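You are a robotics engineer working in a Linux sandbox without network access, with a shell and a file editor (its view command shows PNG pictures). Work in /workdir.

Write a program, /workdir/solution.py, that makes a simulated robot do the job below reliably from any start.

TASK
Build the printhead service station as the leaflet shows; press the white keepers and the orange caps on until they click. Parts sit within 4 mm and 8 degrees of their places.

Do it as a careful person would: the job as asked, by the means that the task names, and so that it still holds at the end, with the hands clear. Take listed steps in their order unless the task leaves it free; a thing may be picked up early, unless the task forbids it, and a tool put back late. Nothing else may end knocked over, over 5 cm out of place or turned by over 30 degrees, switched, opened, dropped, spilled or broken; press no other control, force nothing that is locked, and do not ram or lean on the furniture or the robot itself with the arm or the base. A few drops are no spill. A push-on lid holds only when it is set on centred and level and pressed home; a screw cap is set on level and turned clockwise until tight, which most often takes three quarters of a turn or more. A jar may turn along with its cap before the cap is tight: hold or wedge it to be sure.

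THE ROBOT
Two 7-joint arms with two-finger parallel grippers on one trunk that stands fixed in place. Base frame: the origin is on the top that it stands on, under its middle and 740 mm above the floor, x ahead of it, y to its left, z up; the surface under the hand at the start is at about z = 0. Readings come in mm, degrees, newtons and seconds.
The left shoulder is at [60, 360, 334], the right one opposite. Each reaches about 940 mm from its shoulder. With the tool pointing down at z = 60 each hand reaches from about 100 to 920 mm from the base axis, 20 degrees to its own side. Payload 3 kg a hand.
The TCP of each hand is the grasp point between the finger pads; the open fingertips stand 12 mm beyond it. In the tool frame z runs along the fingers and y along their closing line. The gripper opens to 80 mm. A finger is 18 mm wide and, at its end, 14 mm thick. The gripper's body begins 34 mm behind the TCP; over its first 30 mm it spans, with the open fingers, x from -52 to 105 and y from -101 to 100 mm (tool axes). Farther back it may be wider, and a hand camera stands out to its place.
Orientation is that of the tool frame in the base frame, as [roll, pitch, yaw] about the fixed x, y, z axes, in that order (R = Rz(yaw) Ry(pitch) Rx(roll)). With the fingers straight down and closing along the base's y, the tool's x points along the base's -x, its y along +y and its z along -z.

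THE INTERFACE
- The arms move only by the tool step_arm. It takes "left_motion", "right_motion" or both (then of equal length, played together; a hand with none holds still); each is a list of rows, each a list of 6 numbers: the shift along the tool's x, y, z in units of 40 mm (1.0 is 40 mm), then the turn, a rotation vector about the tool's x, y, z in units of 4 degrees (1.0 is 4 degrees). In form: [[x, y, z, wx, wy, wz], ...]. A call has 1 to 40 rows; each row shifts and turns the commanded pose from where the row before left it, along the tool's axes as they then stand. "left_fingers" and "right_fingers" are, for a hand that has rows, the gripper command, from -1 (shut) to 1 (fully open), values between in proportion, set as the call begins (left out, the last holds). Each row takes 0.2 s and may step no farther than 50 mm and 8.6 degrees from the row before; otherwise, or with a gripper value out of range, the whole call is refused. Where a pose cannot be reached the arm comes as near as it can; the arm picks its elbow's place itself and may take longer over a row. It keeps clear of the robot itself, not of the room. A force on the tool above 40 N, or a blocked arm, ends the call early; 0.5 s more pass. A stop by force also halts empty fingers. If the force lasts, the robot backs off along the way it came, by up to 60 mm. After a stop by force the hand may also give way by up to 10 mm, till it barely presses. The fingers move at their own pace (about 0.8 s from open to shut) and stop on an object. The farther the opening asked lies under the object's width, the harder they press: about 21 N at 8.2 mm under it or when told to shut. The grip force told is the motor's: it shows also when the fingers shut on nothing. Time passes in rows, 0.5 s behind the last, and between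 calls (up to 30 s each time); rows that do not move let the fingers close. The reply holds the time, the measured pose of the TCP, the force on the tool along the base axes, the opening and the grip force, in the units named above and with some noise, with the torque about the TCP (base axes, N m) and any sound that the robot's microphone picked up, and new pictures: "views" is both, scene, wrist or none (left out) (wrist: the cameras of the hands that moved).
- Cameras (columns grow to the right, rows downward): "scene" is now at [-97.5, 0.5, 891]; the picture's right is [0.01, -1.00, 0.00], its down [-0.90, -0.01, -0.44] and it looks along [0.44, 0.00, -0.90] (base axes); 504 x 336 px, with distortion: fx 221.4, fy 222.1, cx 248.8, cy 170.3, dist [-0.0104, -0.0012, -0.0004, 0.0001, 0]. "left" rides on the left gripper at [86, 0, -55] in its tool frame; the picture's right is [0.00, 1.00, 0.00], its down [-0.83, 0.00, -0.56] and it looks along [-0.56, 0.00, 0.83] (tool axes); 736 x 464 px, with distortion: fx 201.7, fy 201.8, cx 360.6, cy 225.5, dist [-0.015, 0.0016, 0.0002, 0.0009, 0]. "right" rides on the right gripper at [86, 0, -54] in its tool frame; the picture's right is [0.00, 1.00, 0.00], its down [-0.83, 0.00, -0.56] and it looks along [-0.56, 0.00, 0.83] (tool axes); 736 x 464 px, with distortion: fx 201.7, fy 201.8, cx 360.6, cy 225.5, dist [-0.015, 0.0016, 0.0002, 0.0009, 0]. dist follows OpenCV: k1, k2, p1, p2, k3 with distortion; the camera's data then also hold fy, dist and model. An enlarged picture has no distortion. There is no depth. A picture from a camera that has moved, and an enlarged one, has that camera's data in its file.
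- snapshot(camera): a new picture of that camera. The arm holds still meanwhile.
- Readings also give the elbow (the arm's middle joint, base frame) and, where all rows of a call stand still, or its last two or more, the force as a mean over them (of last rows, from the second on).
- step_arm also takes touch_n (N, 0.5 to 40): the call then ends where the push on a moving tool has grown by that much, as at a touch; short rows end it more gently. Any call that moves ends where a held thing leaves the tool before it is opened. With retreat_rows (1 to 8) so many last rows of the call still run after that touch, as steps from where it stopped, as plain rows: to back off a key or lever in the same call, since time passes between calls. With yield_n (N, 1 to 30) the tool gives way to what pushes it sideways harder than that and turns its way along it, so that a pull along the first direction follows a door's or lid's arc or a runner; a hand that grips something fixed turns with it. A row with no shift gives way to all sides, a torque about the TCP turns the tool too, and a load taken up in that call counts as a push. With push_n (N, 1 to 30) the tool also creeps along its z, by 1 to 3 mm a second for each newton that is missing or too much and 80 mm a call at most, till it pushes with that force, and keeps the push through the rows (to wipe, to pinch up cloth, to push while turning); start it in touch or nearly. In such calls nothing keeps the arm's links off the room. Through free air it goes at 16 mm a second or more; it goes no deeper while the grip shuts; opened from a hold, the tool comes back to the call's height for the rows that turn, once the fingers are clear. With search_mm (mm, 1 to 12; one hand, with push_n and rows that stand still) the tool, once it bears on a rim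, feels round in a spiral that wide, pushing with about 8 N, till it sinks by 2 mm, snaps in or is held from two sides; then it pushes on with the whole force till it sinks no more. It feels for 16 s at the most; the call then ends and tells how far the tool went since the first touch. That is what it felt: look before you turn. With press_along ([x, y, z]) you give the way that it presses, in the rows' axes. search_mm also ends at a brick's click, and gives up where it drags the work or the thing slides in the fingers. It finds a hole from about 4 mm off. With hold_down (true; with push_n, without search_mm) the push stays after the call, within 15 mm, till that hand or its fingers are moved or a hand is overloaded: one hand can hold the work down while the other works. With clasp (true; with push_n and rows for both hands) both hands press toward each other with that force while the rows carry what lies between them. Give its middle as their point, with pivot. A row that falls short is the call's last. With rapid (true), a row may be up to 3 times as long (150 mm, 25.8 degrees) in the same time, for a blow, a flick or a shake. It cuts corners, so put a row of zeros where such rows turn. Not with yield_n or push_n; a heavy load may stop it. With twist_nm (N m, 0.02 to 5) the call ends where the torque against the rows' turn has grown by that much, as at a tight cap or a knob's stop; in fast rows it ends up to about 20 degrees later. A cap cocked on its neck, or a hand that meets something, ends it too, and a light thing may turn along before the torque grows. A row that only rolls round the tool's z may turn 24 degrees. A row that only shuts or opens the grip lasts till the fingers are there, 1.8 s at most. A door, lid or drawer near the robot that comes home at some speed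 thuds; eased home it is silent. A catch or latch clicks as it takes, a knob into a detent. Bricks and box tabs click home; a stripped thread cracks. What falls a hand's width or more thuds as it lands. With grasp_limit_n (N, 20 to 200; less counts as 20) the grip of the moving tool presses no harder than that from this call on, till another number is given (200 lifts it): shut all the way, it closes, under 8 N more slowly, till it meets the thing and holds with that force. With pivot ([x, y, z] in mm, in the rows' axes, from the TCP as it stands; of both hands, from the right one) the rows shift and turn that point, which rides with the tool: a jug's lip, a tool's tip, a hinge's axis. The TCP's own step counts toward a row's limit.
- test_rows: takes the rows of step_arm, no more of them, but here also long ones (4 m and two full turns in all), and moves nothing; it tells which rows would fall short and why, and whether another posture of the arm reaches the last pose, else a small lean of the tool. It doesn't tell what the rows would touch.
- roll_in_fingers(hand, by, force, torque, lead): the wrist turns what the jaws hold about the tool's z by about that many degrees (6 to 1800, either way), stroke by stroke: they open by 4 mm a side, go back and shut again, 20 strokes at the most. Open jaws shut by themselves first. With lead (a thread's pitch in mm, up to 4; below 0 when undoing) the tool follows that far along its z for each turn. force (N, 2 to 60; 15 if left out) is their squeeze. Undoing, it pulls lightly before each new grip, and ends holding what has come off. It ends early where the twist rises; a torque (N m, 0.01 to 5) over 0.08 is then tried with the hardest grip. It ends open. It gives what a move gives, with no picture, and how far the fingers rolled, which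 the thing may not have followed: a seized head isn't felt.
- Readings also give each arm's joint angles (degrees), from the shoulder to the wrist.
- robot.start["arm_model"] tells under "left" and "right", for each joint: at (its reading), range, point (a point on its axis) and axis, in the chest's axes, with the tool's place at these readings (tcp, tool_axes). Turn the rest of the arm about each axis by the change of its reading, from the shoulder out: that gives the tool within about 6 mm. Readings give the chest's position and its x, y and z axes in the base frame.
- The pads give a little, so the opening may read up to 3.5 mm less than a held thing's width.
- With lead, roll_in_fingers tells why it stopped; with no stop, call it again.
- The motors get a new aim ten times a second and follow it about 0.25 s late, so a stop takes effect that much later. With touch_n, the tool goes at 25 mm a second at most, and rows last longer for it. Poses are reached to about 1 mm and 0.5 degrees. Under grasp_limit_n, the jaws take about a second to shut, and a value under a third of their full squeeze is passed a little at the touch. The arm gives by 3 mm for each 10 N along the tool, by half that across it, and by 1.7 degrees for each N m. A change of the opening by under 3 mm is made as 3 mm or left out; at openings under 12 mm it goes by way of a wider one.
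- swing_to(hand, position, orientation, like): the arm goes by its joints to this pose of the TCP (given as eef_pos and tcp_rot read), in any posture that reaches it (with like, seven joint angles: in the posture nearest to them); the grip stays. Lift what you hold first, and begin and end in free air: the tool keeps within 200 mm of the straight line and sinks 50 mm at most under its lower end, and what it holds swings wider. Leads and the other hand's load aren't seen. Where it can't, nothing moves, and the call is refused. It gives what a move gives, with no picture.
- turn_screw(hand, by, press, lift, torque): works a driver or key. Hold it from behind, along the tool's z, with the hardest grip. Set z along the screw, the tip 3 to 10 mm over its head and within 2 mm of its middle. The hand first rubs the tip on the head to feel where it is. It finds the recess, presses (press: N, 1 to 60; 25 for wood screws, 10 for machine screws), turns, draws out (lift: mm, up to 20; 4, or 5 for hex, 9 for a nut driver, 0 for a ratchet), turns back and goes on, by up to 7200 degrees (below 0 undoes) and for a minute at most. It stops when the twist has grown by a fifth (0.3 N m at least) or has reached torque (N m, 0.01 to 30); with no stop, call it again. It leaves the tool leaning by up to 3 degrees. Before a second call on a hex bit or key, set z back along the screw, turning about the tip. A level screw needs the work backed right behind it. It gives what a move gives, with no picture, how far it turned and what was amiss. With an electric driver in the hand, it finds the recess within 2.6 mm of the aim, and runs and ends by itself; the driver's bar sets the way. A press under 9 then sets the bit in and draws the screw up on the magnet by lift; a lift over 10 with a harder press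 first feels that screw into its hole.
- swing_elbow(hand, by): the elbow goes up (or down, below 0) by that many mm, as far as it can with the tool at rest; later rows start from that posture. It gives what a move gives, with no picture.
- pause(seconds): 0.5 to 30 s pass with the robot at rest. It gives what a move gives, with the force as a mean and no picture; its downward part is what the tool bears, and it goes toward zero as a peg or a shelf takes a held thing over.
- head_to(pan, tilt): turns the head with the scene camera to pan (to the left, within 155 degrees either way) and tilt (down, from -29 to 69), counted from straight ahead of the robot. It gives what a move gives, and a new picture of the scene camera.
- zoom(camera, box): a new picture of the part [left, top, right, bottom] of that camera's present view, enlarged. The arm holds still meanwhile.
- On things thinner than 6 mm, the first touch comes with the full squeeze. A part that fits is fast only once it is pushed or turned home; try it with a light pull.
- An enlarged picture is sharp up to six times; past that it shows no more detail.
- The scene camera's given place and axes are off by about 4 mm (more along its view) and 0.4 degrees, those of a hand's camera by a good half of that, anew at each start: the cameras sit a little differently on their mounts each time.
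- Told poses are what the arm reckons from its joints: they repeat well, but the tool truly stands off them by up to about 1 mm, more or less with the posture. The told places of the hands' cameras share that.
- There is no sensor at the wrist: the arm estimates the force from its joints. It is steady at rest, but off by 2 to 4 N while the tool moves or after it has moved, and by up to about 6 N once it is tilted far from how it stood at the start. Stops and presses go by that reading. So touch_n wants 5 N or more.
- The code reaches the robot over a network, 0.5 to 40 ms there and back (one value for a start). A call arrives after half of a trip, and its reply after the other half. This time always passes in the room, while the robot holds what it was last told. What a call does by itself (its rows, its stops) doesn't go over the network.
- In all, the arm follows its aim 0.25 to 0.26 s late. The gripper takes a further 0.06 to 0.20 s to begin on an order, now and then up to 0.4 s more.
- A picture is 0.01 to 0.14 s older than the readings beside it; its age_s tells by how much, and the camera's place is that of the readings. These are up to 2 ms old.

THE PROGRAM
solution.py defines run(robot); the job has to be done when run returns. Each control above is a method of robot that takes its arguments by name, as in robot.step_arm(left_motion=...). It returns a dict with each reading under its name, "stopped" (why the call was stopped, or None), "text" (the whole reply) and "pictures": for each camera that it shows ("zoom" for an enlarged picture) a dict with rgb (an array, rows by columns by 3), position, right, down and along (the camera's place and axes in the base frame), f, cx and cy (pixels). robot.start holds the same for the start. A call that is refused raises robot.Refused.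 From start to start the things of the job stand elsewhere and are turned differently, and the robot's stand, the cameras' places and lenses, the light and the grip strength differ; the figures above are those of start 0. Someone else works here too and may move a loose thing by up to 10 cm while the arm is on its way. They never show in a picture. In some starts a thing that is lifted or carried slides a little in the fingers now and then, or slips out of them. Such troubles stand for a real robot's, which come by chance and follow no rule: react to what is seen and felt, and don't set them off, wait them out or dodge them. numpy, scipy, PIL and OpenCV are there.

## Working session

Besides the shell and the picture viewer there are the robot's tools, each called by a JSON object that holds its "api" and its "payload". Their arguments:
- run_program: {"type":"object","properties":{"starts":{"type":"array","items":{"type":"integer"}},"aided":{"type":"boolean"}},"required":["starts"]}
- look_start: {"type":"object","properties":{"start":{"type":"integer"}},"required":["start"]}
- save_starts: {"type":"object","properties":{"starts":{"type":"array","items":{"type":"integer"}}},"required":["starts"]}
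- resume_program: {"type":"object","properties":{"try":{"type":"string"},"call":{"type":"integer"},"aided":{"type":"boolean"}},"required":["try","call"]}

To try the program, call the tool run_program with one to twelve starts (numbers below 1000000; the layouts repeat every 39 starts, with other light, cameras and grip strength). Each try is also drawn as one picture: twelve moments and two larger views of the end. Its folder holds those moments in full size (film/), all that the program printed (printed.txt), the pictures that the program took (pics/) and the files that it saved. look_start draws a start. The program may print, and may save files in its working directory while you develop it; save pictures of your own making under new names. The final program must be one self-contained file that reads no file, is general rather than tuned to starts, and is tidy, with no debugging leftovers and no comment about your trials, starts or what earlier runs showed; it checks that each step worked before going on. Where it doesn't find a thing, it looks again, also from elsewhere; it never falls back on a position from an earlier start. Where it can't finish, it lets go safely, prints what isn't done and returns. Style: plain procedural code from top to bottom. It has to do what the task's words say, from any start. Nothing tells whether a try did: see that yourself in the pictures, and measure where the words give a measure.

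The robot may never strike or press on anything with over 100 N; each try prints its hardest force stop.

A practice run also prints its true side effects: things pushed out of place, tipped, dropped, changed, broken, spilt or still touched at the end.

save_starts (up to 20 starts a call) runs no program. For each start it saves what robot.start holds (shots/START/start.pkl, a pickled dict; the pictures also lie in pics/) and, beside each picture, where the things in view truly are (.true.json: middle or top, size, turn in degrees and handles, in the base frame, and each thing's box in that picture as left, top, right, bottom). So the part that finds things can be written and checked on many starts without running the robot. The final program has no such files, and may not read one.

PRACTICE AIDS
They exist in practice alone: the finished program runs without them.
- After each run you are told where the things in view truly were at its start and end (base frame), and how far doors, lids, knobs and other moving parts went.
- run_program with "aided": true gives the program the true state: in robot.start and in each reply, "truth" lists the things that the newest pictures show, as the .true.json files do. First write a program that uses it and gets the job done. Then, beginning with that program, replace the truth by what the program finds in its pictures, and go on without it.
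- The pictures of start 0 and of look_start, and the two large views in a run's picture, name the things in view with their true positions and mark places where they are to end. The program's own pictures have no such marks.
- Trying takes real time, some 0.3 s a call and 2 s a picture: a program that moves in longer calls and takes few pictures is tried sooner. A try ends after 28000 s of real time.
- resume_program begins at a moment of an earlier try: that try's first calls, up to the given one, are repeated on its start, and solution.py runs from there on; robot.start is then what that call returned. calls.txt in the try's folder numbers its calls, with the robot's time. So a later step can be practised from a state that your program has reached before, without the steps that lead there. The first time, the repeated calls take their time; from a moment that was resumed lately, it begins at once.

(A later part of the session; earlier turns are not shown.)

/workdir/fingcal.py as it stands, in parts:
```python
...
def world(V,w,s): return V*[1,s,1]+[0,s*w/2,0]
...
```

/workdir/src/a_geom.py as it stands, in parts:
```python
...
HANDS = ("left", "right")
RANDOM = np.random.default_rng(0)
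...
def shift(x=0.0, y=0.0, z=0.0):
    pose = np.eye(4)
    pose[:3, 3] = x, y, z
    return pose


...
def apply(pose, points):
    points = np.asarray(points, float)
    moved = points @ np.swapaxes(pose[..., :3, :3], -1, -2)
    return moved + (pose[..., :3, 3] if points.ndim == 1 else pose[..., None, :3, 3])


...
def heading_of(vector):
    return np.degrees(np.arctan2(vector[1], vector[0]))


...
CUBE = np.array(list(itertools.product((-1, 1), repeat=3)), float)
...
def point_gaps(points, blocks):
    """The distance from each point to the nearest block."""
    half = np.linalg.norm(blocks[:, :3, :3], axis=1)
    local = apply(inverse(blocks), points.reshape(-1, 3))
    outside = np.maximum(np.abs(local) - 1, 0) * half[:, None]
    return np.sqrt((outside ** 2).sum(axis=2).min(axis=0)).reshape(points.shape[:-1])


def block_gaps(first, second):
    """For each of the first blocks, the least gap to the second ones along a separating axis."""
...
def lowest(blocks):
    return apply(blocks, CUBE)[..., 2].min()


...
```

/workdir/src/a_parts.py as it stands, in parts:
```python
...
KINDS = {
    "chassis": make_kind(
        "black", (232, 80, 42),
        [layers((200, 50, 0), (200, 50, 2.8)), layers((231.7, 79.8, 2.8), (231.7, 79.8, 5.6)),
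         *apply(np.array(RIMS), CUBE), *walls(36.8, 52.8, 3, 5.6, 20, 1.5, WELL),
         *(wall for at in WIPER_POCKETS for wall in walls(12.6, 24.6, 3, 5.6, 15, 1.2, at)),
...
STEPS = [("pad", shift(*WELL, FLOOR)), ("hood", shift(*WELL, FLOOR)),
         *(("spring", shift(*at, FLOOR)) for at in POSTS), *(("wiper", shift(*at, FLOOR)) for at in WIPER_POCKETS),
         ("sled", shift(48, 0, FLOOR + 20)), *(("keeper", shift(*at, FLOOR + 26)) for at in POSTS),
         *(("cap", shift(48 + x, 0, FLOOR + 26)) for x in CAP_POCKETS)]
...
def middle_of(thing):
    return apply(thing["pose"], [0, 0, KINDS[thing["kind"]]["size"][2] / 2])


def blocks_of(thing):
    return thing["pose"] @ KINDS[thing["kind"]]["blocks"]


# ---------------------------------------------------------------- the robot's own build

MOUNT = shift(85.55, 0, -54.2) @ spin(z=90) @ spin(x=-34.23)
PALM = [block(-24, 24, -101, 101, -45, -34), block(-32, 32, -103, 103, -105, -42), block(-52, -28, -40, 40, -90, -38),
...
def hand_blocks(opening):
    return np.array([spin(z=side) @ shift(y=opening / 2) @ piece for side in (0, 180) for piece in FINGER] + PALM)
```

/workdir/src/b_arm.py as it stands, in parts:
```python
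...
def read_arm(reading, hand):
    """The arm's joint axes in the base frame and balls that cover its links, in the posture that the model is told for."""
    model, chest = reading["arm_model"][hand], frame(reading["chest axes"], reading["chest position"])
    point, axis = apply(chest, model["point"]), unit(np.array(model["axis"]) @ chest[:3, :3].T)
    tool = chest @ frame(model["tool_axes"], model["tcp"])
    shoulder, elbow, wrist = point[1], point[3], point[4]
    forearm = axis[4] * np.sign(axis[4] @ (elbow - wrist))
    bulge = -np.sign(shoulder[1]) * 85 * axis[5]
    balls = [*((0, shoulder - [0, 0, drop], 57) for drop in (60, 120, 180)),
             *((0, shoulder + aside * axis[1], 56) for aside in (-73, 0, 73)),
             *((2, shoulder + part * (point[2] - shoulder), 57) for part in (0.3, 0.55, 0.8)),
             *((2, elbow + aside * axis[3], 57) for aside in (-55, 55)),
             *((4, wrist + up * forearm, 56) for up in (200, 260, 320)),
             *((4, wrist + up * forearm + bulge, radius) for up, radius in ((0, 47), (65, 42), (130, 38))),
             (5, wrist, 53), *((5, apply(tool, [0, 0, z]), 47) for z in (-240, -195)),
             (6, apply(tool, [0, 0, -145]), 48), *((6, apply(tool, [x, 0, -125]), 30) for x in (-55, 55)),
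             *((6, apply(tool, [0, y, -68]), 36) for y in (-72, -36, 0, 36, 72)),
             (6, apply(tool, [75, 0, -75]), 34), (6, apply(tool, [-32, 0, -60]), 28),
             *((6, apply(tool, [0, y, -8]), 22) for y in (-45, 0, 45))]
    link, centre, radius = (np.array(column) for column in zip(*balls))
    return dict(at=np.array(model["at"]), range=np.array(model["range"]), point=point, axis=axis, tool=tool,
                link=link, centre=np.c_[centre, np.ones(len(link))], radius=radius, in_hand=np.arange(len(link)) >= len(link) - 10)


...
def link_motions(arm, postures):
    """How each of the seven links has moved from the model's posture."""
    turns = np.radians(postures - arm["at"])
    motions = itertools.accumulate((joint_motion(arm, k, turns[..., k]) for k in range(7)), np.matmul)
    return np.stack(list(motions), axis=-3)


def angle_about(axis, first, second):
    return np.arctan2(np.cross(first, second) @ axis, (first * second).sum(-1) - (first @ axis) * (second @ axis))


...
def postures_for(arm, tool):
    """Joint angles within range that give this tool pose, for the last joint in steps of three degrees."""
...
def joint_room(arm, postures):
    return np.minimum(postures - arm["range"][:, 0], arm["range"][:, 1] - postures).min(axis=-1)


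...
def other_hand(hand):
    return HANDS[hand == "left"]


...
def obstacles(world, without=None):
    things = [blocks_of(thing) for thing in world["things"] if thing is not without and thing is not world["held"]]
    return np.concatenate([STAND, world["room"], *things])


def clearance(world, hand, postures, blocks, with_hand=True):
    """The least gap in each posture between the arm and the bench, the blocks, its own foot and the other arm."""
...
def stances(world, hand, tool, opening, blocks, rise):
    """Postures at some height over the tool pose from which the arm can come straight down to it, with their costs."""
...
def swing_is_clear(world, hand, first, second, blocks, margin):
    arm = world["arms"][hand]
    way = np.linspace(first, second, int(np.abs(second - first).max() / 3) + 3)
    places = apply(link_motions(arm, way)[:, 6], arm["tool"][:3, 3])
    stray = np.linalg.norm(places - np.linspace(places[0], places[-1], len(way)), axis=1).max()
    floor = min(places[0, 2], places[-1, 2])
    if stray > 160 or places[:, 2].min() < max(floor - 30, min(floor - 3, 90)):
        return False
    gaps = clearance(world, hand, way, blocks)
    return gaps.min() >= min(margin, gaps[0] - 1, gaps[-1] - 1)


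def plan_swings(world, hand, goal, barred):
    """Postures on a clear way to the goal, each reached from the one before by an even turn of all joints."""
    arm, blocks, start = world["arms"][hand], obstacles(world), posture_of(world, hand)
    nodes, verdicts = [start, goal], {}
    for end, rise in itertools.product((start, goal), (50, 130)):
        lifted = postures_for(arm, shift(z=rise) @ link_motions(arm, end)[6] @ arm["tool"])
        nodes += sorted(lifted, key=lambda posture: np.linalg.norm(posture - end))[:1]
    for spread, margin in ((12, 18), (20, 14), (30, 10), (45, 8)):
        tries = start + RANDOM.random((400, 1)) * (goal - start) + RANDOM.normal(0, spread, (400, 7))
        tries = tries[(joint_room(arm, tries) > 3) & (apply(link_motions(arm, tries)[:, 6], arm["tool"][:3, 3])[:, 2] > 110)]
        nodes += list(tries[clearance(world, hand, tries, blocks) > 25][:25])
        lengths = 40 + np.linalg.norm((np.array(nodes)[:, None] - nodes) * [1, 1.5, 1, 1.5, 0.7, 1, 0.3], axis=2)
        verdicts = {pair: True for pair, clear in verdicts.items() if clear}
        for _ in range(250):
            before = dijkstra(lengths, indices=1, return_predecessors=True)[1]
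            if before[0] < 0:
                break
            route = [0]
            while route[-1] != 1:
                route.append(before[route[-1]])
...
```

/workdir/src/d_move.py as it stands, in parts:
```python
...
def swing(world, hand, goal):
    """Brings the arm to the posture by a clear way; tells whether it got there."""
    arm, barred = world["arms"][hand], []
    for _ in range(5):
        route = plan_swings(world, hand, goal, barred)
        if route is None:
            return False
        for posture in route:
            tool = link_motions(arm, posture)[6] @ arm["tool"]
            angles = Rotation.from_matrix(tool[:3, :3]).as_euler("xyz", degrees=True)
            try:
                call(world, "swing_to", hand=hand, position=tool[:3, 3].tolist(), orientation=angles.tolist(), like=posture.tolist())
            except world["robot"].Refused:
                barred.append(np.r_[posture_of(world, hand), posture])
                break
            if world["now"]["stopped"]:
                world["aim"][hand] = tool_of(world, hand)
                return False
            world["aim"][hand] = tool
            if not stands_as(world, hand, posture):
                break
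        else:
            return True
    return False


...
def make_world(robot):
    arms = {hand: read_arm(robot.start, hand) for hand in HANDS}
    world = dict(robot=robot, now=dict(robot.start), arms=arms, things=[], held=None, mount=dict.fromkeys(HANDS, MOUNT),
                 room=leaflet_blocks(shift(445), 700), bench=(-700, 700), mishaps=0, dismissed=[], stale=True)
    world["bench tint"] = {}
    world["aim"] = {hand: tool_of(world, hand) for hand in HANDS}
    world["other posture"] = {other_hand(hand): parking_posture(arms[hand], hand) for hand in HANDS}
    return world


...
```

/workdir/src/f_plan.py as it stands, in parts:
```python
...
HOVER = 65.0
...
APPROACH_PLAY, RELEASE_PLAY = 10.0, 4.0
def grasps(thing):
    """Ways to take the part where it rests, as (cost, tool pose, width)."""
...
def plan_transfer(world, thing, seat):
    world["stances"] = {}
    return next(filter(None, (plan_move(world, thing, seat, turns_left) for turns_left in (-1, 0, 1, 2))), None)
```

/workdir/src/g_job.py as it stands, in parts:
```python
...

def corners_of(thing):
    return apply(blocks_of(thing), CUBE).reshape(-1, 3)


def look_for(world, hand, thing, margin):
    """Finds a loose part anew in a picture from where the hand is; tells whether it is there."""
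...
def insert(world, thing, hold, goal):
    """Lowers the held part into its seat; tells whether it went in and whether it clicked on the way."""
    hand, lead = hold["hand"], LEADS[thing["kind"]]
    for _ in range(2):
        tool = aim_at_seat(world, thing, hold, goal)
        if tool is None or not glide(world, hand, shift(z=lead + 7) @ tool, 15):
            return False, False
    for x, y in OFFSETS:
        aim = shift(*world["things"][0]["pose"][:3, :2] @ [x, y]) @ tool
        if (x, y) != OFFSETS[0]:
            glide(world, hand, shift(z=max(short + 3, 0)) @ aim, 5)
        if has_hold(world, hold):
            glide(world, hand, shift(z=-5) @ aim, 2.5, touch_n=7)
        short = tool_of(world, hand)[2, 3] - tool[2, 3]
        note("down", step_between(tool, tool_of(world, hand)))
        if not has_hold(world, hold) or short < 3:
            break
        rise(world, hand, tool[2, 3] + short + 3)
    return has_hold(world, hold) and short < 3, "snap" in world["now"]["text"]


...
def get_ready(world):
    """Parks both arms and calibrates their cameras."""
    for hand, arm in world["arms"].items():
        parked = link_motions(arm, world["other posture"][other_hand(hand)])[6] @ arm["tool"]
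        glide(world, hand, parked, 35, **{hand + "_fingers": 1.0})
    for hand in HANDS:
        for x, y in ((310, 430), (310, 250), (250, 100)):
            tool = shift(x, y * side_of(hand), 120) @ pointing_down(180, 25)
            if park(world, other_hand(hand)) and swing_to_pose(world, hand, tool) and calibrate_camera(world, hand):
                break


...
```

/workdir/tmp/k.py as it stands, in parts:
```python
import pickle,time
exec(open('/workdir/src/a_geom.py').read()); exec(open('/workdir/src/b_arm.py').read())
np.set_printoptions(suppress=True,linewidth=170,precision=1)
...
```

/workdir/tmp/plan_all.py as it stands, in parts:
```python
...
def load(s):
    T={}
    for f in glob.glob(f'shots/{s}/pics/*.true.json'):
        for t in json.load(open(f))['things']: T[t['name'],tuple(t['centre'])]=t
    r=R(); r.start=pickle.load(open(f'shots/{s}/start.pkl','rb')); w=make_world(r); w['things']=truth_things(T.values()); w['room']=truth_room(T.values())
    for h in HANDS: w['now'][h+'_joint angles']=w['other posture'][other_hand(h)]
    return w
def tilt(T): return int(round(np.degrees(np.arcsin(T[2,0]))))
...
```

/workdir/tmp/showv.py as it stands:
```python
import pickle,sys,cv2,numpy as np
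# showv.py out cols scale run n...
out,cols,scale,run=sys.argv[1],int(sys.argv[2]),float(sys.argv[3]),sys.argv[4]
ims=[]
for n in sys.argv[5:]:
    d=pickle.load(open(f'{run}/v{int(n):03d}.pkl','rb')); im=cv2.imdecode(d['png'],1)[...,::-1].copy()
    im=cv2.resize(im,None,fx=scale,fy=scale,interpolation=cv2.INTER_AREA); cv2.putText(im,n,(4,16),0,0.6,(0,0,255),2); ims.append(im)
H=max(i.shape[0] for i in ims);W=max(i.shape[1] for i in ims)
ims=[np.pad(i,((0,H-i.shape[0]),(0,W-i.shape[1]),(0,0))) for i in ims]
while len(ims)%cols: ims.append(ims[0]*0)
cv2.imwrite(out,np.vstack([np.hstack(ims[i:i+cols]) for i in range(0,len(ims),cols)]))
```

```bash
cd /workdir; sed 's/  */ /g' runs/017_start1/log.txt
```

```text
 [ 11.5 14.4 -49.3 150.4 -151.1 -22.7 -7.7]
 True [ 12 14 -49 150 -151 -23 -8] [ 15 7 -78 132 -129 -6 -15] got [ 0 0 0 0 -1 0 1] stray 43.0 sink 0.0
 True [ 15 7 -78 132 -131 -6 -13] [ -10 -9 -89 157 -124 18 -9] got [ 0 -1 0 0 0 1 -1] stray 45.0 sink 0.0
 True [ -11 -10 -89 157 -123 18 -9] [ -5 8 -50 133 -139 -24 -54] got [ 2 0 -2 0 0 0 0] stray 66.0 sink 0.0
 True [ -3 8 -52 133 -139 -24 -54] [ 19 12 -57 148 -101 -23 -5] got [-2 0 2 -1 -2 0 1] stray 13.0 sink 0.0
 False [ 16 12 -54 148 -103 -23 -4] [ 63 6 -15 139 -11 -16 -38] got stray 130.0 sink 0.0
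 False [ 16 12 -54 148 -103 -23 -4] [ -11 30 -91 120 -105 -1 -76] got stray 121.0 sink 0.0
 True [ 16 12 -54 148 -103 -23 -4] [ 4 7 -15 132 -94 -19 -52] got [ 6 0 -6 0 0 -1 1] stray 23.0 sink 0.0
 True [ 10 7 -21 132 -94 -19 -52] [ 48 -5 16 132 -87 -8 -18] got [-7 0 6 1 3 -1 -3] stray 109.0 sink 0.0
 False [ 41 -5 23 133 -84 -9 -21] [ 16 6 -26 127 -160 -12 -63] got stray 128.0 sink 0.0
 False [ 41 -5 23 133 -84 -9 -21] [ 28 6 -43 143 -159 -18 31] got stray 140.0 sink 0.0
 False [ 41 -5 23 133 -84 -9 -21] [ 61 20 -38 114 -131 -23 -113] got stray 48.0 sink 0.0
 False [ 41 -5 23 133 -84 -9 -21] [ 8 10 -28 144 -133 -14 -28] got stray 149.0 sink 0.0
 False [ 41 -5 23 133 -84 -9 -21] [ 11 0 -32 156 -151 -19 -28] got stray 152.0 sink 0.0
 False [ 41 -5 23 133 -84 -9 -21] [ 11 0 -31 159 -118 -28 -1] got stray 130.0 sink 0.0
 False [ 41 -5 23 133 -84 -9 -21] [ 28 7 -15 162 -103 -26 -56] got stray 80.0 sink 0.0
 True [ 41 -5 23 133 -84 -9 -21] [ 9 -6 -29 147 -82 -14 0] got [ 0 0 0 -1 -3 0 3] stray 130.0 sink 0.0
 False [ 9 -5 -29 146 -85 -14 2] [ -32 -2 -41 128 -161 -29 -22] got stray 70.0 sink 2.0
 True [ 9 -5 -29 146 -85 -14 2] [-20 4 -42 147 -99 -12 -19] got [ 6 0 -6 0 0 0 0] stray 36.0 sink 0.0
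 False [-14 4 -48 147 -99 -12 -18] [ -1 -2 -62 155 -96 -13 30] got stray 2.0 sink 0.0
 True [-14 4 -48 147 -99 -12 -18] [ 11 2 -58 143 -161 -11 45] got [ 7 0 -9 1 8 0 -10] stray 21.0 sink 2.0
 True [ 18 2 -68 143 -152 -11 36] [ 23 -27 -37 123 -34 -16 -36] got [ 1 0 -1 0 -2 0 1] stray 129.0 sink 0.0
 False [ 23 -27 -37 123 -36 -16 -35] [ -1 6 -54 153 -131 -22 -24] got stray 133.0 sink 0.0
 False [ 23 -27 -37 123 -36 -16 -35] [ 17 13 -47 147 -133 -19 -19] got stray 141.0 sink 0.0
 False [ 23 -27 -37 123 -36 -16 -35] [ -28 -4 -41 142 -138 -26 52] got stray 105.0 sink 0.0
 False [ 23 -27 -37 123 -36 -16 -35] [ 0 4 -54 146 -150 -24 -2] got stray 135.0 sink 0.0
 False [ 23 -27 -37 123 -36 -16 -35] [ 12 10 -51 150 -137 -22 9] got stray 144.0 sink 0.0
 False [ 23 -27 -37 123 -36 -16 -35] [ 24 8 -65 152 -135 -10 -18] got stray 144.0 sink 0.0
 False [ 23 -27 -37 123 -36 -16 -35] [ 28 14 -38 137 -140 -9 -3] got stray 134.0 sink 0.0
 False [ 23 -27 -37 123 -36 -16 -35] [ 33 8 -58 159 -120 -23 -3] got stray 150.0 sink 0.0
 False [ 23 -27 -37 123 -36 -16 -35] [ 30 13 -63 147 -105 -8 -28] got stray 125.0 sink 0.0
 False [ 23 -27 -37 123 -36 -16 -35] [ 18 4 -50 155 -142 -25 -1] got stray 147.0 sink 0.0
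 False [ 23 -27 -37 123 -36 -16 -35] [ 20 -12 -71 133 -132 -28 11] got stray 67.0 sink 0.0
 False [ 23 -27 -37 123 -36 -16 -35] [ 8 17 -52 141 -143 -20 -30] got stray 151.0 sink 0.0
 False [ 23 -27 -37 123 -36 -16 -35] [ -28 4 -24 135 -134 -24 79] got stray 101.0 sink 0.0
 False [ 23 -27 -37 123 -36 -16 -35] [ 17 10 -53 146 -141 -25 -8] got stray 141.0 sink 0.0
 True [ 23 -27 -37 123 -36 -16 -35] [ 4 0 -60 132 -126 -13 39] got [-13 0 13 0 1 0 -2] stray 91.0 sink 0.0
 True [ -9 0 -48 133 -125 -13 38] [ 30 5 -53 150 -139 -3 -8] got [-5 -1 4 0 1 0 -2] stray 32.0 sink 0.0
 False [ 25 4 -48 151 -138 -2 -10] [ 31 12 -72 141 -99 31 -88] got stray 41.0 sink 0.0
 True [ 25 4 -48 151 -138 -2 -10] [ -2 17 -30 127 -125 8 -51] got [-1 0 1 0 0 0 -1] stray 10.0 sink 0.0
 True [ -3 16 -30 127 -124 8 -52] [-13 -4 3 157 20 3 22] got [-4 0 4 0 3 0 -3] stray 61.0 sink 0.0
```

```bash
cd /workdir; grep -v "  seen " runs/016_start13/log.txt | awk '/PLAN wiper/{n++} n>=1 && n<=2' | sed -e 's/stopped in row \([0-9]*\) ([a-z]* hand): the force on the tool changed.*/TOUCH \1/' -e 's/, / /g' -e 's/  */ /g' | cut -c1-200 | sed -n '8,52p'; cat tmp/plan_all.py
```

```text
 took [ 0.24 -0.18 0.3 -0.22 -0.04 -0.25] 24.0 23.2
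 328 176.5 step_ r [294.5 359.9 91.2] F [0.5 2.1 -0.6] w 23.2 
 332 179.0 swing r [342.8 214.5 197.6] F [2.0 1.8 -0.4] w 23.2 [ 45 25 21 108 -14 47 -98]
 335 180.9 swing r [310.4 89.5 119.6] F [2.3 1.4 1.1] w 0.0 [ 53 15 7 135 -5 30 -51] heard: thud stopped (right hand): the held thing left the tool; the commanded pose is now the measured one
 FELL
 INSPECT wiper 110
 341 184.5 swing r [330.3 55.1 133.7] F [0.8 1.2 1.0] w 0.0 [ 52 11 4 138 -1 31 -62]
 view 30
 PLAN wiper ('right' True)
 348 187.4 swing r [433.8 -6.1 91.1] F [1.0 1.0 -0.2] w 0.0 [ 40 19 3 134 -2 26 -59]
 view 31
 354 190.0 step_ r {'right_fingers': -0.15000000000000002} [433.6 -6.0 91.2] F [0.3 0.3 0.3] w 34.0 
 355 190.9 step_ r [435.2 -5.0 66.7] F [1.3 1.2 0.9] w 34.0 
 357 193.1 step_ r {'touch_n': 7} [435.1 -5.9 26.0] F [1.9 1.5 1.1] w 34.0 
 359 194.6 step_ r {'right_fingers': -1.0} [435.1 -5.9 26.1] F [2.3 1.4 1.6] w 23.2 
 took [ 0.45 -0.5 -0.4 -0.1 -0.02 -0. ] 24.0 23.2
 363 196.1 step_ r [434.5 -5.8 91.6] F [1.1 1.6 -0.2] w 23.2 
 365 197.6 swing r [295.8 28.0 97.6] F [2.2 0.3 -0.5] w 23.2 [ 58 11 1 146 0 23 -32]
 view 32
 grip [-0.02 -0.07 -0.13 0.02 0.15 -0.05] 0.71
 grip [-0.01 -0.07 -0.14 0.01 0.15 -0.05] 0.71
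 station [ 1. -0.14 0.01 -0. 0. -0.25] 0.75
 371 199.4 step_ r [297.2 26.4 48.1] F [0.7 0.1 0.2] w 23.2 
 view 33
 grip [ 0.25 -0.06 -0.17 0.02 -0.01 -0.05] 0.76
 grip [ 0.3 -0.06 -0.23 0.02 -0.09 -0.05] 0.76
 station [ 0.12 0.04 0.06 -0. 0.01 0.03] 0.7
 376 200.8 step_ r [297.7 27.5 48.0] F [-0.2 -0.4 -0.6] w 23.2 
 380 202.4 step_ r {'touch_n': 7} [297.5 27.0 39.0] F [1.6 1.4 1.3] w 23.2 TOUCH 5
 down [ 0.25 -0.39 7.4 0.16 -0.04 -0.07]
 381 203.1 step_ r [297.3 27.0 42.3] F [1.5 0.4 0.1] w 23.2 
 383 203.8 step_ r [297.4 27.2 42.0] F [1.4 0.2 -0.8] w 23.2 
 385 205.1 step_ r {'touch_n': 7} [297.3 27.2 38.9] F [1.8 1.3 -1.0] w 23.2 TOUCH 3
 down [ 0.05 -0.19 7.3 -0.23 0.17 -0.07]
 387 205.8 step_ r [297.5 27.2 41.7] F [1.2 1.2 -1.0] w 23.2 
 388 206.5 step_ r [297.8 27.9 41.8] F [1.6 0.9 -0.7] w 23.2 
 390 207.6 step_ r {'touch_n': 7} [297.7 27.8 39.7] F [0.5 1.3 0.2] w 23.2 TOUCH 3
 down [ 0.45 0.41 8.1 0.16 -0.04 -0.07]
 391 208.4 step_ r [297.6 27.6 42.6] F [0.3 0.4 -1.9] w 23.2 
 393 209.1 step_ r [297.6 27.7 42.5] F [0.2 0.4 -1.9] w 23.2 
 394 210.2 step_ r {'touch_n': 7} [297.3 27.4 38.9] F [0.2 1.3 -1.2] w 23.2 TOUCH 3
 down [ 0.05 0.01 7.3 0.16 -0.04 -0.07]
 395 210.9 step_ r [297.4 27.6 42.2] F [2.6 1.5 0.2] w 23.2 
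 397 211.7 step_ r [296.5 27.6 42.5] F [2.4 1.2 -0.2] w 23.2 
 399 212.9 step_ r {'touch_n': 7} [296.7 27.7 39.4] F [1.2 1.2 -0.4] w 23.2 TOUCH 3
exec(open('/workdir/devlib.py').read())
class R: pass
def load(s):
    T={}
    for f in glob.glob(f'shots/{s}/pics/*.true.json'):
        for t in json.load(open(f))['things']: T[t['name'],tuple(t['centre'])]=t
    r=R(); r.start=pickle.load(open(f'shots/{s}/start.pkl','rb')); w=make_world(r); w['things']=truth_things(T.values()); w['room']=truth_room(T.values())
    for h in HANDS: w['now'][h+'_joint angles']=w['other posture'][other_hand(h)]
    return w
def tilt(T): return int(round(np.degrees(np.arcsin(T[2,0]))))
for s in map(int,sys.argv[1:]):
    w=load(s); out=[]; t0=time.time()
    for kind,seat in STEPS:
        c=[t for t in w['things'] if t['kind']==kind and t['seat'] is None]
        if not c: continue
        th=c[0]; o=kind+':'
        for _ in range(5):
            p=plan_transfer(w,th,seat)
            if p is None: o+='NONE%s'%th['pose'][:2,3].round(); break
            p,r=p; h=p['hand']; oh=other_hand(h); w['now'][oh+'_joint angles']=w['other posture'][h]
            r1=plan_swings(w,h,p['posture'],[]); w['now'][h+'_joint angles']=p['posture']; w['held']=th
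            r2=plan_swings(w,h,r['posture'],[]); w['held']=None; w['now'][h+'_joint angles']=r['posture']
            o+='[%s %d/%d c%d %s%s]'%(h[0],tilt(p['tool']),tilt(r['tool']),r['cost'],len(r1) if r1 else 'X',len(r2) if r2 else 'X')
            P=r['tool']@p['grip']
            if r['goal'] is not None: th['pose']=P; th['seat']=seat; break
            th['pose']=settled(kind,P)
        else: o+='LOOP'
        out.append(o)
    print(s,round(time.time()-t0),' '.join(out),flush=True)
```

```bash
cd /workdir; python3 tmp/showv.py tmp/m.png 2 1 runs/016_start13 30 33 35 36; grep -A3 "view 30" runs/016_start13/log.txt | cut -c1-250
```

```text
    view 30
      seen wiper [351.06 321.92   6.  ] [-1. -0.  0.] [(1.03, 0.64), (1.12, 0.75)]
    PLAN wiper ('right', True)
  348  187.4 swing r  [433.8, -6.1, 91.1] F [1.0, 1.0, -0.2] w 0.0 [ 40  19   3 134  -2  26 -59]
```

View /workdir/tmp/m.png

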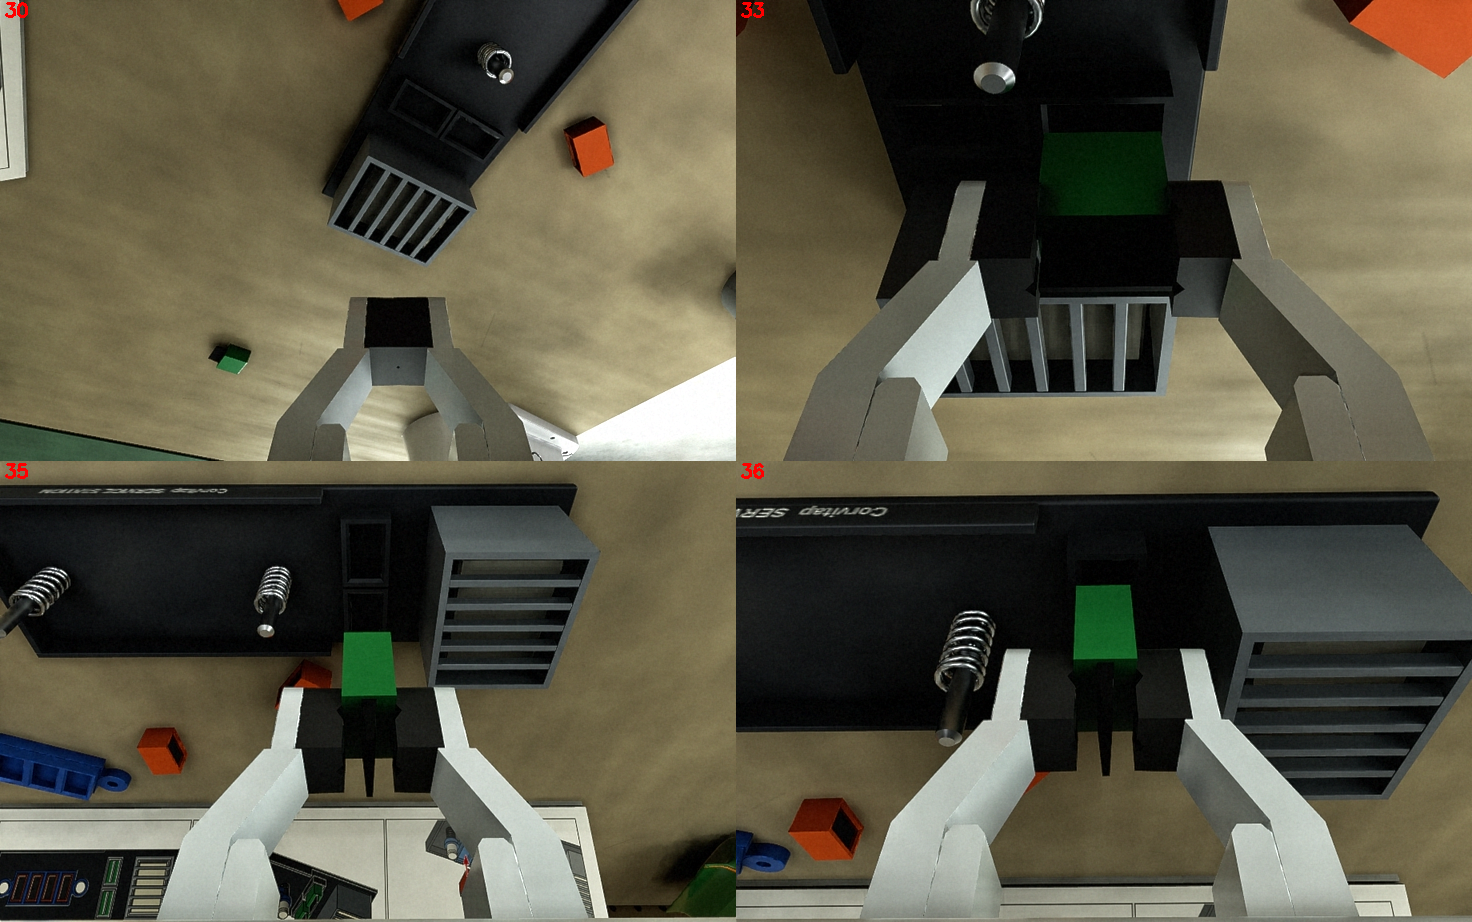

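```bash
cd /workdir; python3 - <<'E'
p='src/b_arm.py'; s=open(p).read()
s=s.replace('''    return dict(at=np.array(model["at"]), range=np.array(model["range"]), point=point, axis=axis, tool=tool,''','''    limits = np.array(model["range"])
    limits[5, 0] = 3  # the wrist is never bent backwards
    return dict(at=np.array(model["at"]), range=limits, point=point, axis=axis, tool=tool,''')
s=s.replace('''    gaps = clearance(world, hand, way, blocks)
    return gaps.min()''','''    gaps = clearance(world, hand, way, blocks)
    if world["held"]:
        carried = apply(link_motions(arm, way)[:, 6] @ arm["tool"] @ world["held"]["grip"], corners_of(dict(world["held"], pose=shift())))
        gaps = np.minimum(gaps, np.minimum(point_gaps(carried, blocks), carried[..., 2]).min(axis=1))
    return gaps.min()''')
open(p,'w').write(s)
p='src/a_parts.py'; s=open(p).read()
s=s.replace('''    return thing["pose"] @ KINDS[thing["kind"]]["blocks"]
''','''    return thing["pose"] @ KINDS[thing["kind"]]["blocks"]


def corners_of(thing):
    return apply(blocks_of(thing), CUBE).reshape(-1, 3)
''')
open(p,'w').write(s)
p='src/g_job.py'; s=open(p).read()
s=s.replace('''def corners_of(thing):
    return apply(blocks_of(thing), CUBE).reshape(-1, 3)


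''','')
open(p,'w').write(s)
p='tmp/plan_all.py'; s=open(p).read()
s=s.replace("w['held']=th\n","w['held']=th; th['grip']=p['grip']\n")
open(p,'w').write(s)
E
(python3 tmp/plan_all.py $(seq 0 2 25) > tmp/a.txt 2>&1 & python3 tmp/plan_all.py $(seq 1 2 25) > tmp/b.txt 2>&1; wait); cat tmp/a.txt tmp/b.txt | awk '{printf "%s(%ss,%d moves) ", $1,$2,gsub(/\[[lr]/,"&")} /NONE|LOOP|X/{print; print ""}'
```

```text
Still running in the background as job /tmp/bash_jobs.1000/e58f299703dd (pid 4159).
```

```bash
cd /workdir; cat /tmp/bash_jobs.1000/e58f299703dd/stdout | cut -c1-900
```

```text
0(52s,18 moves) 2(58s,18 moves) 2 58 pad:[r -8/-8 c26 33] hood:[r 0/0 c19 11] wiper:[r -16/-16 c25 3X] wiper:[r 0/0 c35 11] sled:[r 0/0 c18 11] keeper:[l -8/-8 c34 21] keeper:[l 8/8 c20 21] cap:[l 0/0 c12 22][l -32/42 c19 22][l 0/0 c28 21] cap:[l 0/0 c12 12][l -32/42 c17 22][l 0/0 c28 21] cap:[l -32/42 c14 22][l 0/0 c29 21] cap:[l 0/0 c16 21][l -32/42 c16 22][l 0/0 c28 21]

4(48s,17 moves) 6(72s,17 moves) 6 72 pad:[r 0/0 c27 22] hood:[r 0/0 c22 21] spring:[r 0/0 c22 22] spring:[l 16/16 c24 11] wiper:[r 0/0 c20 21] wiper:[l 0/0 c22 31][r 0/0 c35 21] sled:NONE[449. 115.] keeper:[r 8/8 c17 11] keeper:[r 0/0 c18 11] cap:[r -32/42 c20 11][r 0/0 c15 21] cap:[l -32/42 c13 23][l 0/0 c40 22] cap:[r -32/42 c18 33][r 0/0 c21 21] cap:[r -32/42 c16 11][r 0/0 c23 21]

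8(60s,18 moves) 10(85s,18 moves) 12(118s,21 moves) 14(82s,19 moves) 16(57s,19 moves) 18(61s,16 moves) 20(54s,18 moves) 22(55s,17 moves) 24(32s,16 moves) 24 32 pad:[r 0/0 c28 11] hood:[r 0/0 c25 11] spring:[l 0/0 c22 21] spring:[l 0/0 c22 11] wiper:[r 0/0 c31 21] sled:NONE[ 458. -288.] keeper:[l 0/0 c17 22] keeper:[l 0/0 c16 11] cap:[l 0/0 c17 11][l -32/42 c20 21][l 0/0 c17 21] cap:[l 42/-32 c19 22][l 0/0 c22 21] cap:[l -32/42 c21 12][l 0/0 c22 21] cap:[r -32/42 c17 12][l 0/0 c22 43]

1(71s,18 moves) 3(73s,18 moves) 3 73 pad:[l 0/0 c27 11] hood:[r 0/0 c25 22] spring:[r 0/0 c34 12] spring:[r 0/0 c41 12] wiper:[l 0/0 c23 22] wiper:[l 8/8 c37 11] sled:[l 0/0 c19 11] keeper:[l 8/8 c22 11] keeper:[l 8/8 c34 12] cap:[l 0/0 c20 21][l -32/42 c18 21][l 0/0 c27 21] cap:[l -32/42 c15 2X][l 0/0 c29 21] cap:[l -32/42 c15 22][l 8/8 c29 21] cap:[l -32/42 c17 22][l 0/0 c31 21]

5(31s,16 moves) 7(84s,17 moves) 9(73s,19 moves) 11(70s,18 moves) 13(67s,19 moves) 15(56s,17 moves) 17(30s,16 moves) 19(54s,18 moves) 21(78s,19 moves) 23(43s,17 moves) 25(53s,20 moves) 
```

```bash
cd /workdir; sed -i 's/^for s in map(int,sys.argv\[1:\]):/for s in map(int,sys.argv[1:] if __name__=="__main__" else []):/' tmp/plan_all.py; cat > tmp/t4.py <<'E'
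__name__='x'; exec(open('/workdir/tmp/plan_all.py').read())
for s in (6,24):
    w=load(s); ch=w['things'][0]
    for kind,seat in STEPS[:6]:
        c=[t for t in w['things'] if t['kind']==kind and t['seat'] is None]
        if c: c[0].update(seat=seat,pose=ch['pose']@seat)
    th=[t for t in w['things'] if t['kind']=='sled'][0]; blocks=obstacles(w,th)
    print(s,'chassis',ch['pose'][:2,3],heading_of(ch['pose'][:,0]),'sled',th['pose'][:2,3],heading_of(th['pose'][:,0]),'leaf',apply(w['room'][0],[-1,0,-1]))
    print([(t['kind'],round(np.linalg.norm(middle_of(t)-middle_of(th)))) for t in w['things'] if np.linalg.norm(middle_of(t)-middle_of(th))<100])
    for cost,tool,width in grasps(th):
        pieces=tool@hand_blocks(width+APPROACH_PLAY); g=block_gaps(pieces,blocks)
        print(tilt(tool),round(heading_of(tool[:,0])),width,'gap f %.1f p %.1f low %.1f'%(g[:6].min(),g[6:].min(),lowest(pieces)),[len(stances(w,h,tool,width+APPROACH_PLAY,blocks,HOVER)[0]) for h in HANDS],[len(postures_for(w['arms'][h],tool)) for h in HANDS])
E
python3 tmp/t4.py
```

```text
6 chassis [238. 165.] -75.0 sled [449. 115.] -92.0 leaf [515.01 100.68   0.  ]
[('sled', 0), ('keeper', 81)]
0 -92 36.0 gap f 22.9 p -1.8 low 1.0 [0, 0] [40, 43]
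8 -92 36.0 gap f 22.4 p -3.4 low 1.0 [0, 0] [41, 41]
-8 -92 36.0 gap f 28.8 p -2.5 low 1.0 [0, 0] [43, 46]
16 -92 36.0 gap f 21.9 p -5.4 low 1.0 [0, 0] [32, 40]
-16 -92 36.0 gap f 28.9 p -4.4 low 1.0 [0, 0] [38, 51]
24 -92 36.0 gap f 21.2 p -7.8 low 1.0 [0, 0] [29, 38]
-24 -92 36.0 gap f 28.9 p -6.7 low 1.0 [0, 0] [37, 35]
34 -92 36.0 gap f 20.1 p -12.0 low 1.0 [0, 0] [27, 35]
-32 -92 36.0 gap f 28.9 p -9.5 low 1.0 [0, 0] [33, 27]
42 -92 36.0 gap f 18.7 p -16.1 low 1.0 [0, 0] [31, 31]
0 88 36.0 gap f 22.9 p -1.8 low 1.0 [0, 0] [51, 29]
8 88 36.0 gap f 28.8 p -2.5 low 1.0 [0, 0] [55, 34]
-8 88 36.0 gap f 22.4 p -3.4 low 1.0 [0, 0] [52, 24]
16 88 36.0 gap f 28.9 p -4.4 low 1.0 [0, 0] [55, 34]
-16 88 36.0 gap f 21.9 p -5.4 low 1.0 [0, 0] [42, 21]
24 88 36.0 gap f 28.9 p -6.7 low 1.0 [0, 0] [56, 35]
-24 88 36.0 gap f 21.2 p -7.8 low 1.0 [0, 0] [33, 18]
34 88 36.0 gap f 28.8 p -10.4 low 1.0 [0, 0] [52, 24]
-32 88 36.0 gap f 20.3 p -11.0 low 1.0 [0, 0] [31, 16]
42 88 36.0 gap f 27.4 p -14.5 low 1.0 [0, 0] [48, 43]
24 chassis [ 316. -125.] -90.0 sled [ 458. -288.] -92.0 leaf [ 514. -125.    0.]
[('sled', 0), ('keeper', 75)]
0 -92 36.0 gap f 18.2 p -10.5 low 1.0 [0, 0] [11, 59]
8 -92 36.0 gap f 18.2 p -12.1 low 1.0 [0, 0] [16, 67]
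-8 -92 36.0 gap f 18.5 p -10.5 low 1.0 [0, 0] [11, 67]
16 -92 36.0 gap f 18.3 p -14.2 low 1.0 [0, 0] [24, 72]
-16 -92 36.0 gap f 18.8 p -12.3 low 1.0 [0, 0] [0, 80]
24 -92 36.0 gap f 18.3 p -16.7 low 1.0 [0, 0] [26, 69]
-24 -92 36.0 gap f 18.7 p -14.5 low 1.0 [0, 0] [0, 85]
34 -92 36.0 gap f 18.4 p -21.1 low 1.0 [0, 0] [41, 65]
-32 -92 36.0 gap f 18.7 p -17.0 low 1.0 [0, 0] [0, 84]
42 -92 36.0 gap f 16.6 p -25.3 low 1.0 [0, 0] [40, 59]
0 88 36.0 gap f 18.2 p -10.5 low 1.0 [0, 0] [26, 42]
8 88 36.0 gap f 18.5 p -10.5 low 1.0 [0, 0] [24, 43]
-8 88 36.0 gap f 18.2 p -12.1 low 1.0 [0, 0] [31, 55]
16 88 36.0 gap f 18.8 p -12.3 low 1.0 [0, 0] [0, 60]
-16 88 36.0 gap f 18.3 p -14.2 low 1.0 [0, 0] [37, 55]
24 88 36.0 gap f 18.7 p -14.5 low 1.0 [0, 0] [0, 69]
-24 88 36.0 gap f 18.3 p -16.7 low 1.0 [0, 0] [44, 49]
34 88 36.0 gap f 18.7 p -17.3 low 1.0 [0, 0] [0, 75]
-32 88 36.0 gap f 18.4 p -20.1 low 1.0 [0, 0] [58, 46]
42 88 36.0 gap f 18.6 p -18.5 low 1.0 [0, 0] [0, 83]
```

```bash
cd /workdir; cat > tmp/t4.py <<'E'
__name__='x'; exec(open('/workdir/tmp/plan_all.py').read())
for s,K,skip in ((2,'wiper',0),(3,'cap',1)):
    w=load(s); ch=w['things'][0]
    for kind,seat in STEPS:
        c=[t for t in w['things'] if t['kind']==kind and t['seat'] is None]
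        if kind==K and skip==0: break
        skip-=kind==K
        if c: c[0].update(seat=seat,pose=ch['pose']@seat)
    th=c[0]; p,r=plan_transfer(w,th,seat); h=p['hand']; print(s,th['pose'][:3,3],p['posture'].round(),r['posture'].round(),r['tool'][:3,3])
    w['now'][h+'_joint angles']=p['posture']
    for held in (None,th):
        w['held']=held; th['grip']=p['grip']; w['things']=[t for t in w['things'] if t is not th]
        print([len(x) if x else 0 for x in (plan_swings(w,h,r['posture'],[]) for _ in range(6))], clearance(w,h,np.array([p['posture'],r['posture']]),obstacles(w)))
E
python3 tmp/t4.py
```

```text
2 [ 19. 215.   0.] [-14. -73. 103. 124.  99.  67. -83.] [  53.   19.   13.  131.  -16.   47. -194.] [259.05  72.76  34.32]
[0, 3, 0, 0, 0, 0] [19.17 48.61]
[0, 3, 3, 3, 3, 0] [19.17 48.61]
3 [224.91 111.75   6.5 ] [-16. -84. 106. 132.  71.  51.  52.] [ 62.  37.   3. 104.   1.  82.   4.] [263.8   86.59  17.96]
[0, 0, 0, 0, 0, 0] [14.8 66.9]
[0, 0, 0, 0, 0, 0] [14.8 66.9]
```

```bash
cd /workdir; python3 - <<'E'
p='src/b_arm.py'; s=open(p).read()
old=s[s.index('    for end, rise in itertools.product((start, goal), (50, 130)):'):s.index('        lengths = 40 + np.linalg')]
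new='''    for rise, spread, margin in ((50, 12, 18), (130, 20, 14), (220, 30, 10), (300, 30, 8), (90, 45, 8), (170, 45, 6)):
        for end in (start, goal):
            lifted = postures_for(arm, shift(z=rise) @ tool_in(arm, end))
            nodes += sorted(lifted, key=lambda posture: np.linalg.norm(posture - end))[:1]
            if rise > 50 and len(lifted):
                nodes += list(RANDOM.permutation(lifted[clearance(world, hand, lifted, blocks) > 25])[:8])
        tries = start + RANDOM.random((400, 1)) * (goal - start) + RANDOM.normal(0, spread, (400, 7))
        tries = tries[(joint_room(arm, tries) > 3) & (tool_in(arm, tries)[:, 2, 3] > 110)]
        nodes += list(tries[clearance(world, hand, tries, blocks) > 25][:25]) if len(tries) else []
'''
s=s.replace(old,new)
s=s.replace('''def angle_about(''','''def tool_in(arm, postures):
    return link_motions(arm, postures)[..., 6, :, :] @ arm["tool"]


def angle_about(''')
s=s.replace('''    places = apply(link_motions(arm, way)[:, 6], arm["tool"][:3, 3])
''','''    tools = tool_in(arm, way)
    places = tools[:, :3, 3]
''')
s=s.replace('''apply(link_motions(arm, way)[:, 6] @ arm["tool"] @ world["held"]["grip"],''','''apply(tools @ world["held"]["grip"],''')
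s=s.replace('''    arm = world["arms"][hand]
    way = np.linspace(first, second, int(np.abs(second - first).max() / 3) + 3)
    tools = tool_in(arm, way)
''','''    way = np.linspace(first, second, int(np.abs(second - first).max() / 3) + 3)
    tools = tool_in(world["arms"][hand], way)
''')
open(p,'w').write(s)
import re
for p in ('src/d_move.py','src/g_job.py'):
    s=open(p).read()
    s=s.replace('link_motions(arm, posture)[6] @ arm["tool"]','tool_in(arm, posture)').replace('link_motions(arm, world["other posture"][other_hand(hand)])[6] @ arm["tool"]','tool_in(arm, world["other posture"][other_hand(hand)])')
    open(p,'w').write(s)
E
time python3 tmp/t4.py
```

```text
2 [ 19. 215.   0.] [-14. -73. 103. 124.  99.  67. -83.] [  53.   19.   13.  131.  -16.   47. -194.] [259.05  72.76  34.32]
[3, 3, 3, 3, 3, 3] [19.17 48.61]
[3, 3, 3, 3, 3, 3] [19.17 48.61]
3 [224.91 111.75   6.5 ] [-16. -84. 106. 132.  71.  51.  52.] [ 62.  37.   3. 104.   1.  82.   4.] [263.8   86.59  17.96]
[0, 0, 0, 0, 0, 0] [14.8 66.9]
[0, 0, 0, 0, 0, 0] [14.8 66.9]
real	3m48.865s
user	3m44.500s
sys	0m2.409s
```

```bash
cd /workdir; python3 - <<'E'
p='src/b_arm.py'; s=open(p).read()
s=s.replace('''    nodes, verdicts = [start, goal], {}''','''    nodes, verdicts = [start, goal, world["other posture"][other_hand(hand)], *world["trail"][hand][-5:-1]], {}''')
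open(p,'w').write(s)
p='src/d_move.py'; s=open(p).read()
s=s.replace('''            world["aim"][hand] = tool
''','''            world["aim"][hand] = tool
            world["trail"][hand].append(posture)
''')
s=s.replace('''    world["bench tint"] = {}
''','''    world["bench tint"], world["trail"] = {}, {hand: [] for hand in HANDS}
''')
open(p,'w').write(s)
p='tmp/plan_all.py'; s=open(p).read()
s=s.replace("w['held']=th;","w['trail'][h]+=r1 or []; w['held']=th;").replace("w['held']=None;","w['trail'][h]+=r2 or []; w['held']=None;")
open(p,'w').write(s)
p='tmp/t4.py'; s=open(p).read()
s=s.replace("(2,'wiper',0),(3,'cap',1))","(3,'cap',1),)").replace("    w['now'][h+'_joint angles']=p['posture']\n","    w['trail'][h]=plan_swings(w,h,p['posture'],[]) or []; print(np.round(w['trail'][h])); w['now'][h+'_joint angles']=p['posture']\n").replace("range(6)","range(2)")
open(p,'w').write(s)
E
time python3 tmp/t4.py
```

```text
3 [224.91 111.75   6.5 ] [-16. -84. 106. 132.  71.  51.  52.] [ 62.  37.   3. 104.   1.  82.   4.] [263.8   86.59  17.96]
[]
[0, 0] [14.8 66.9]
[0, 0] [14.8 66.9]
real	0m55.195s
user	0m53.620s
sys	0m0.715s
```

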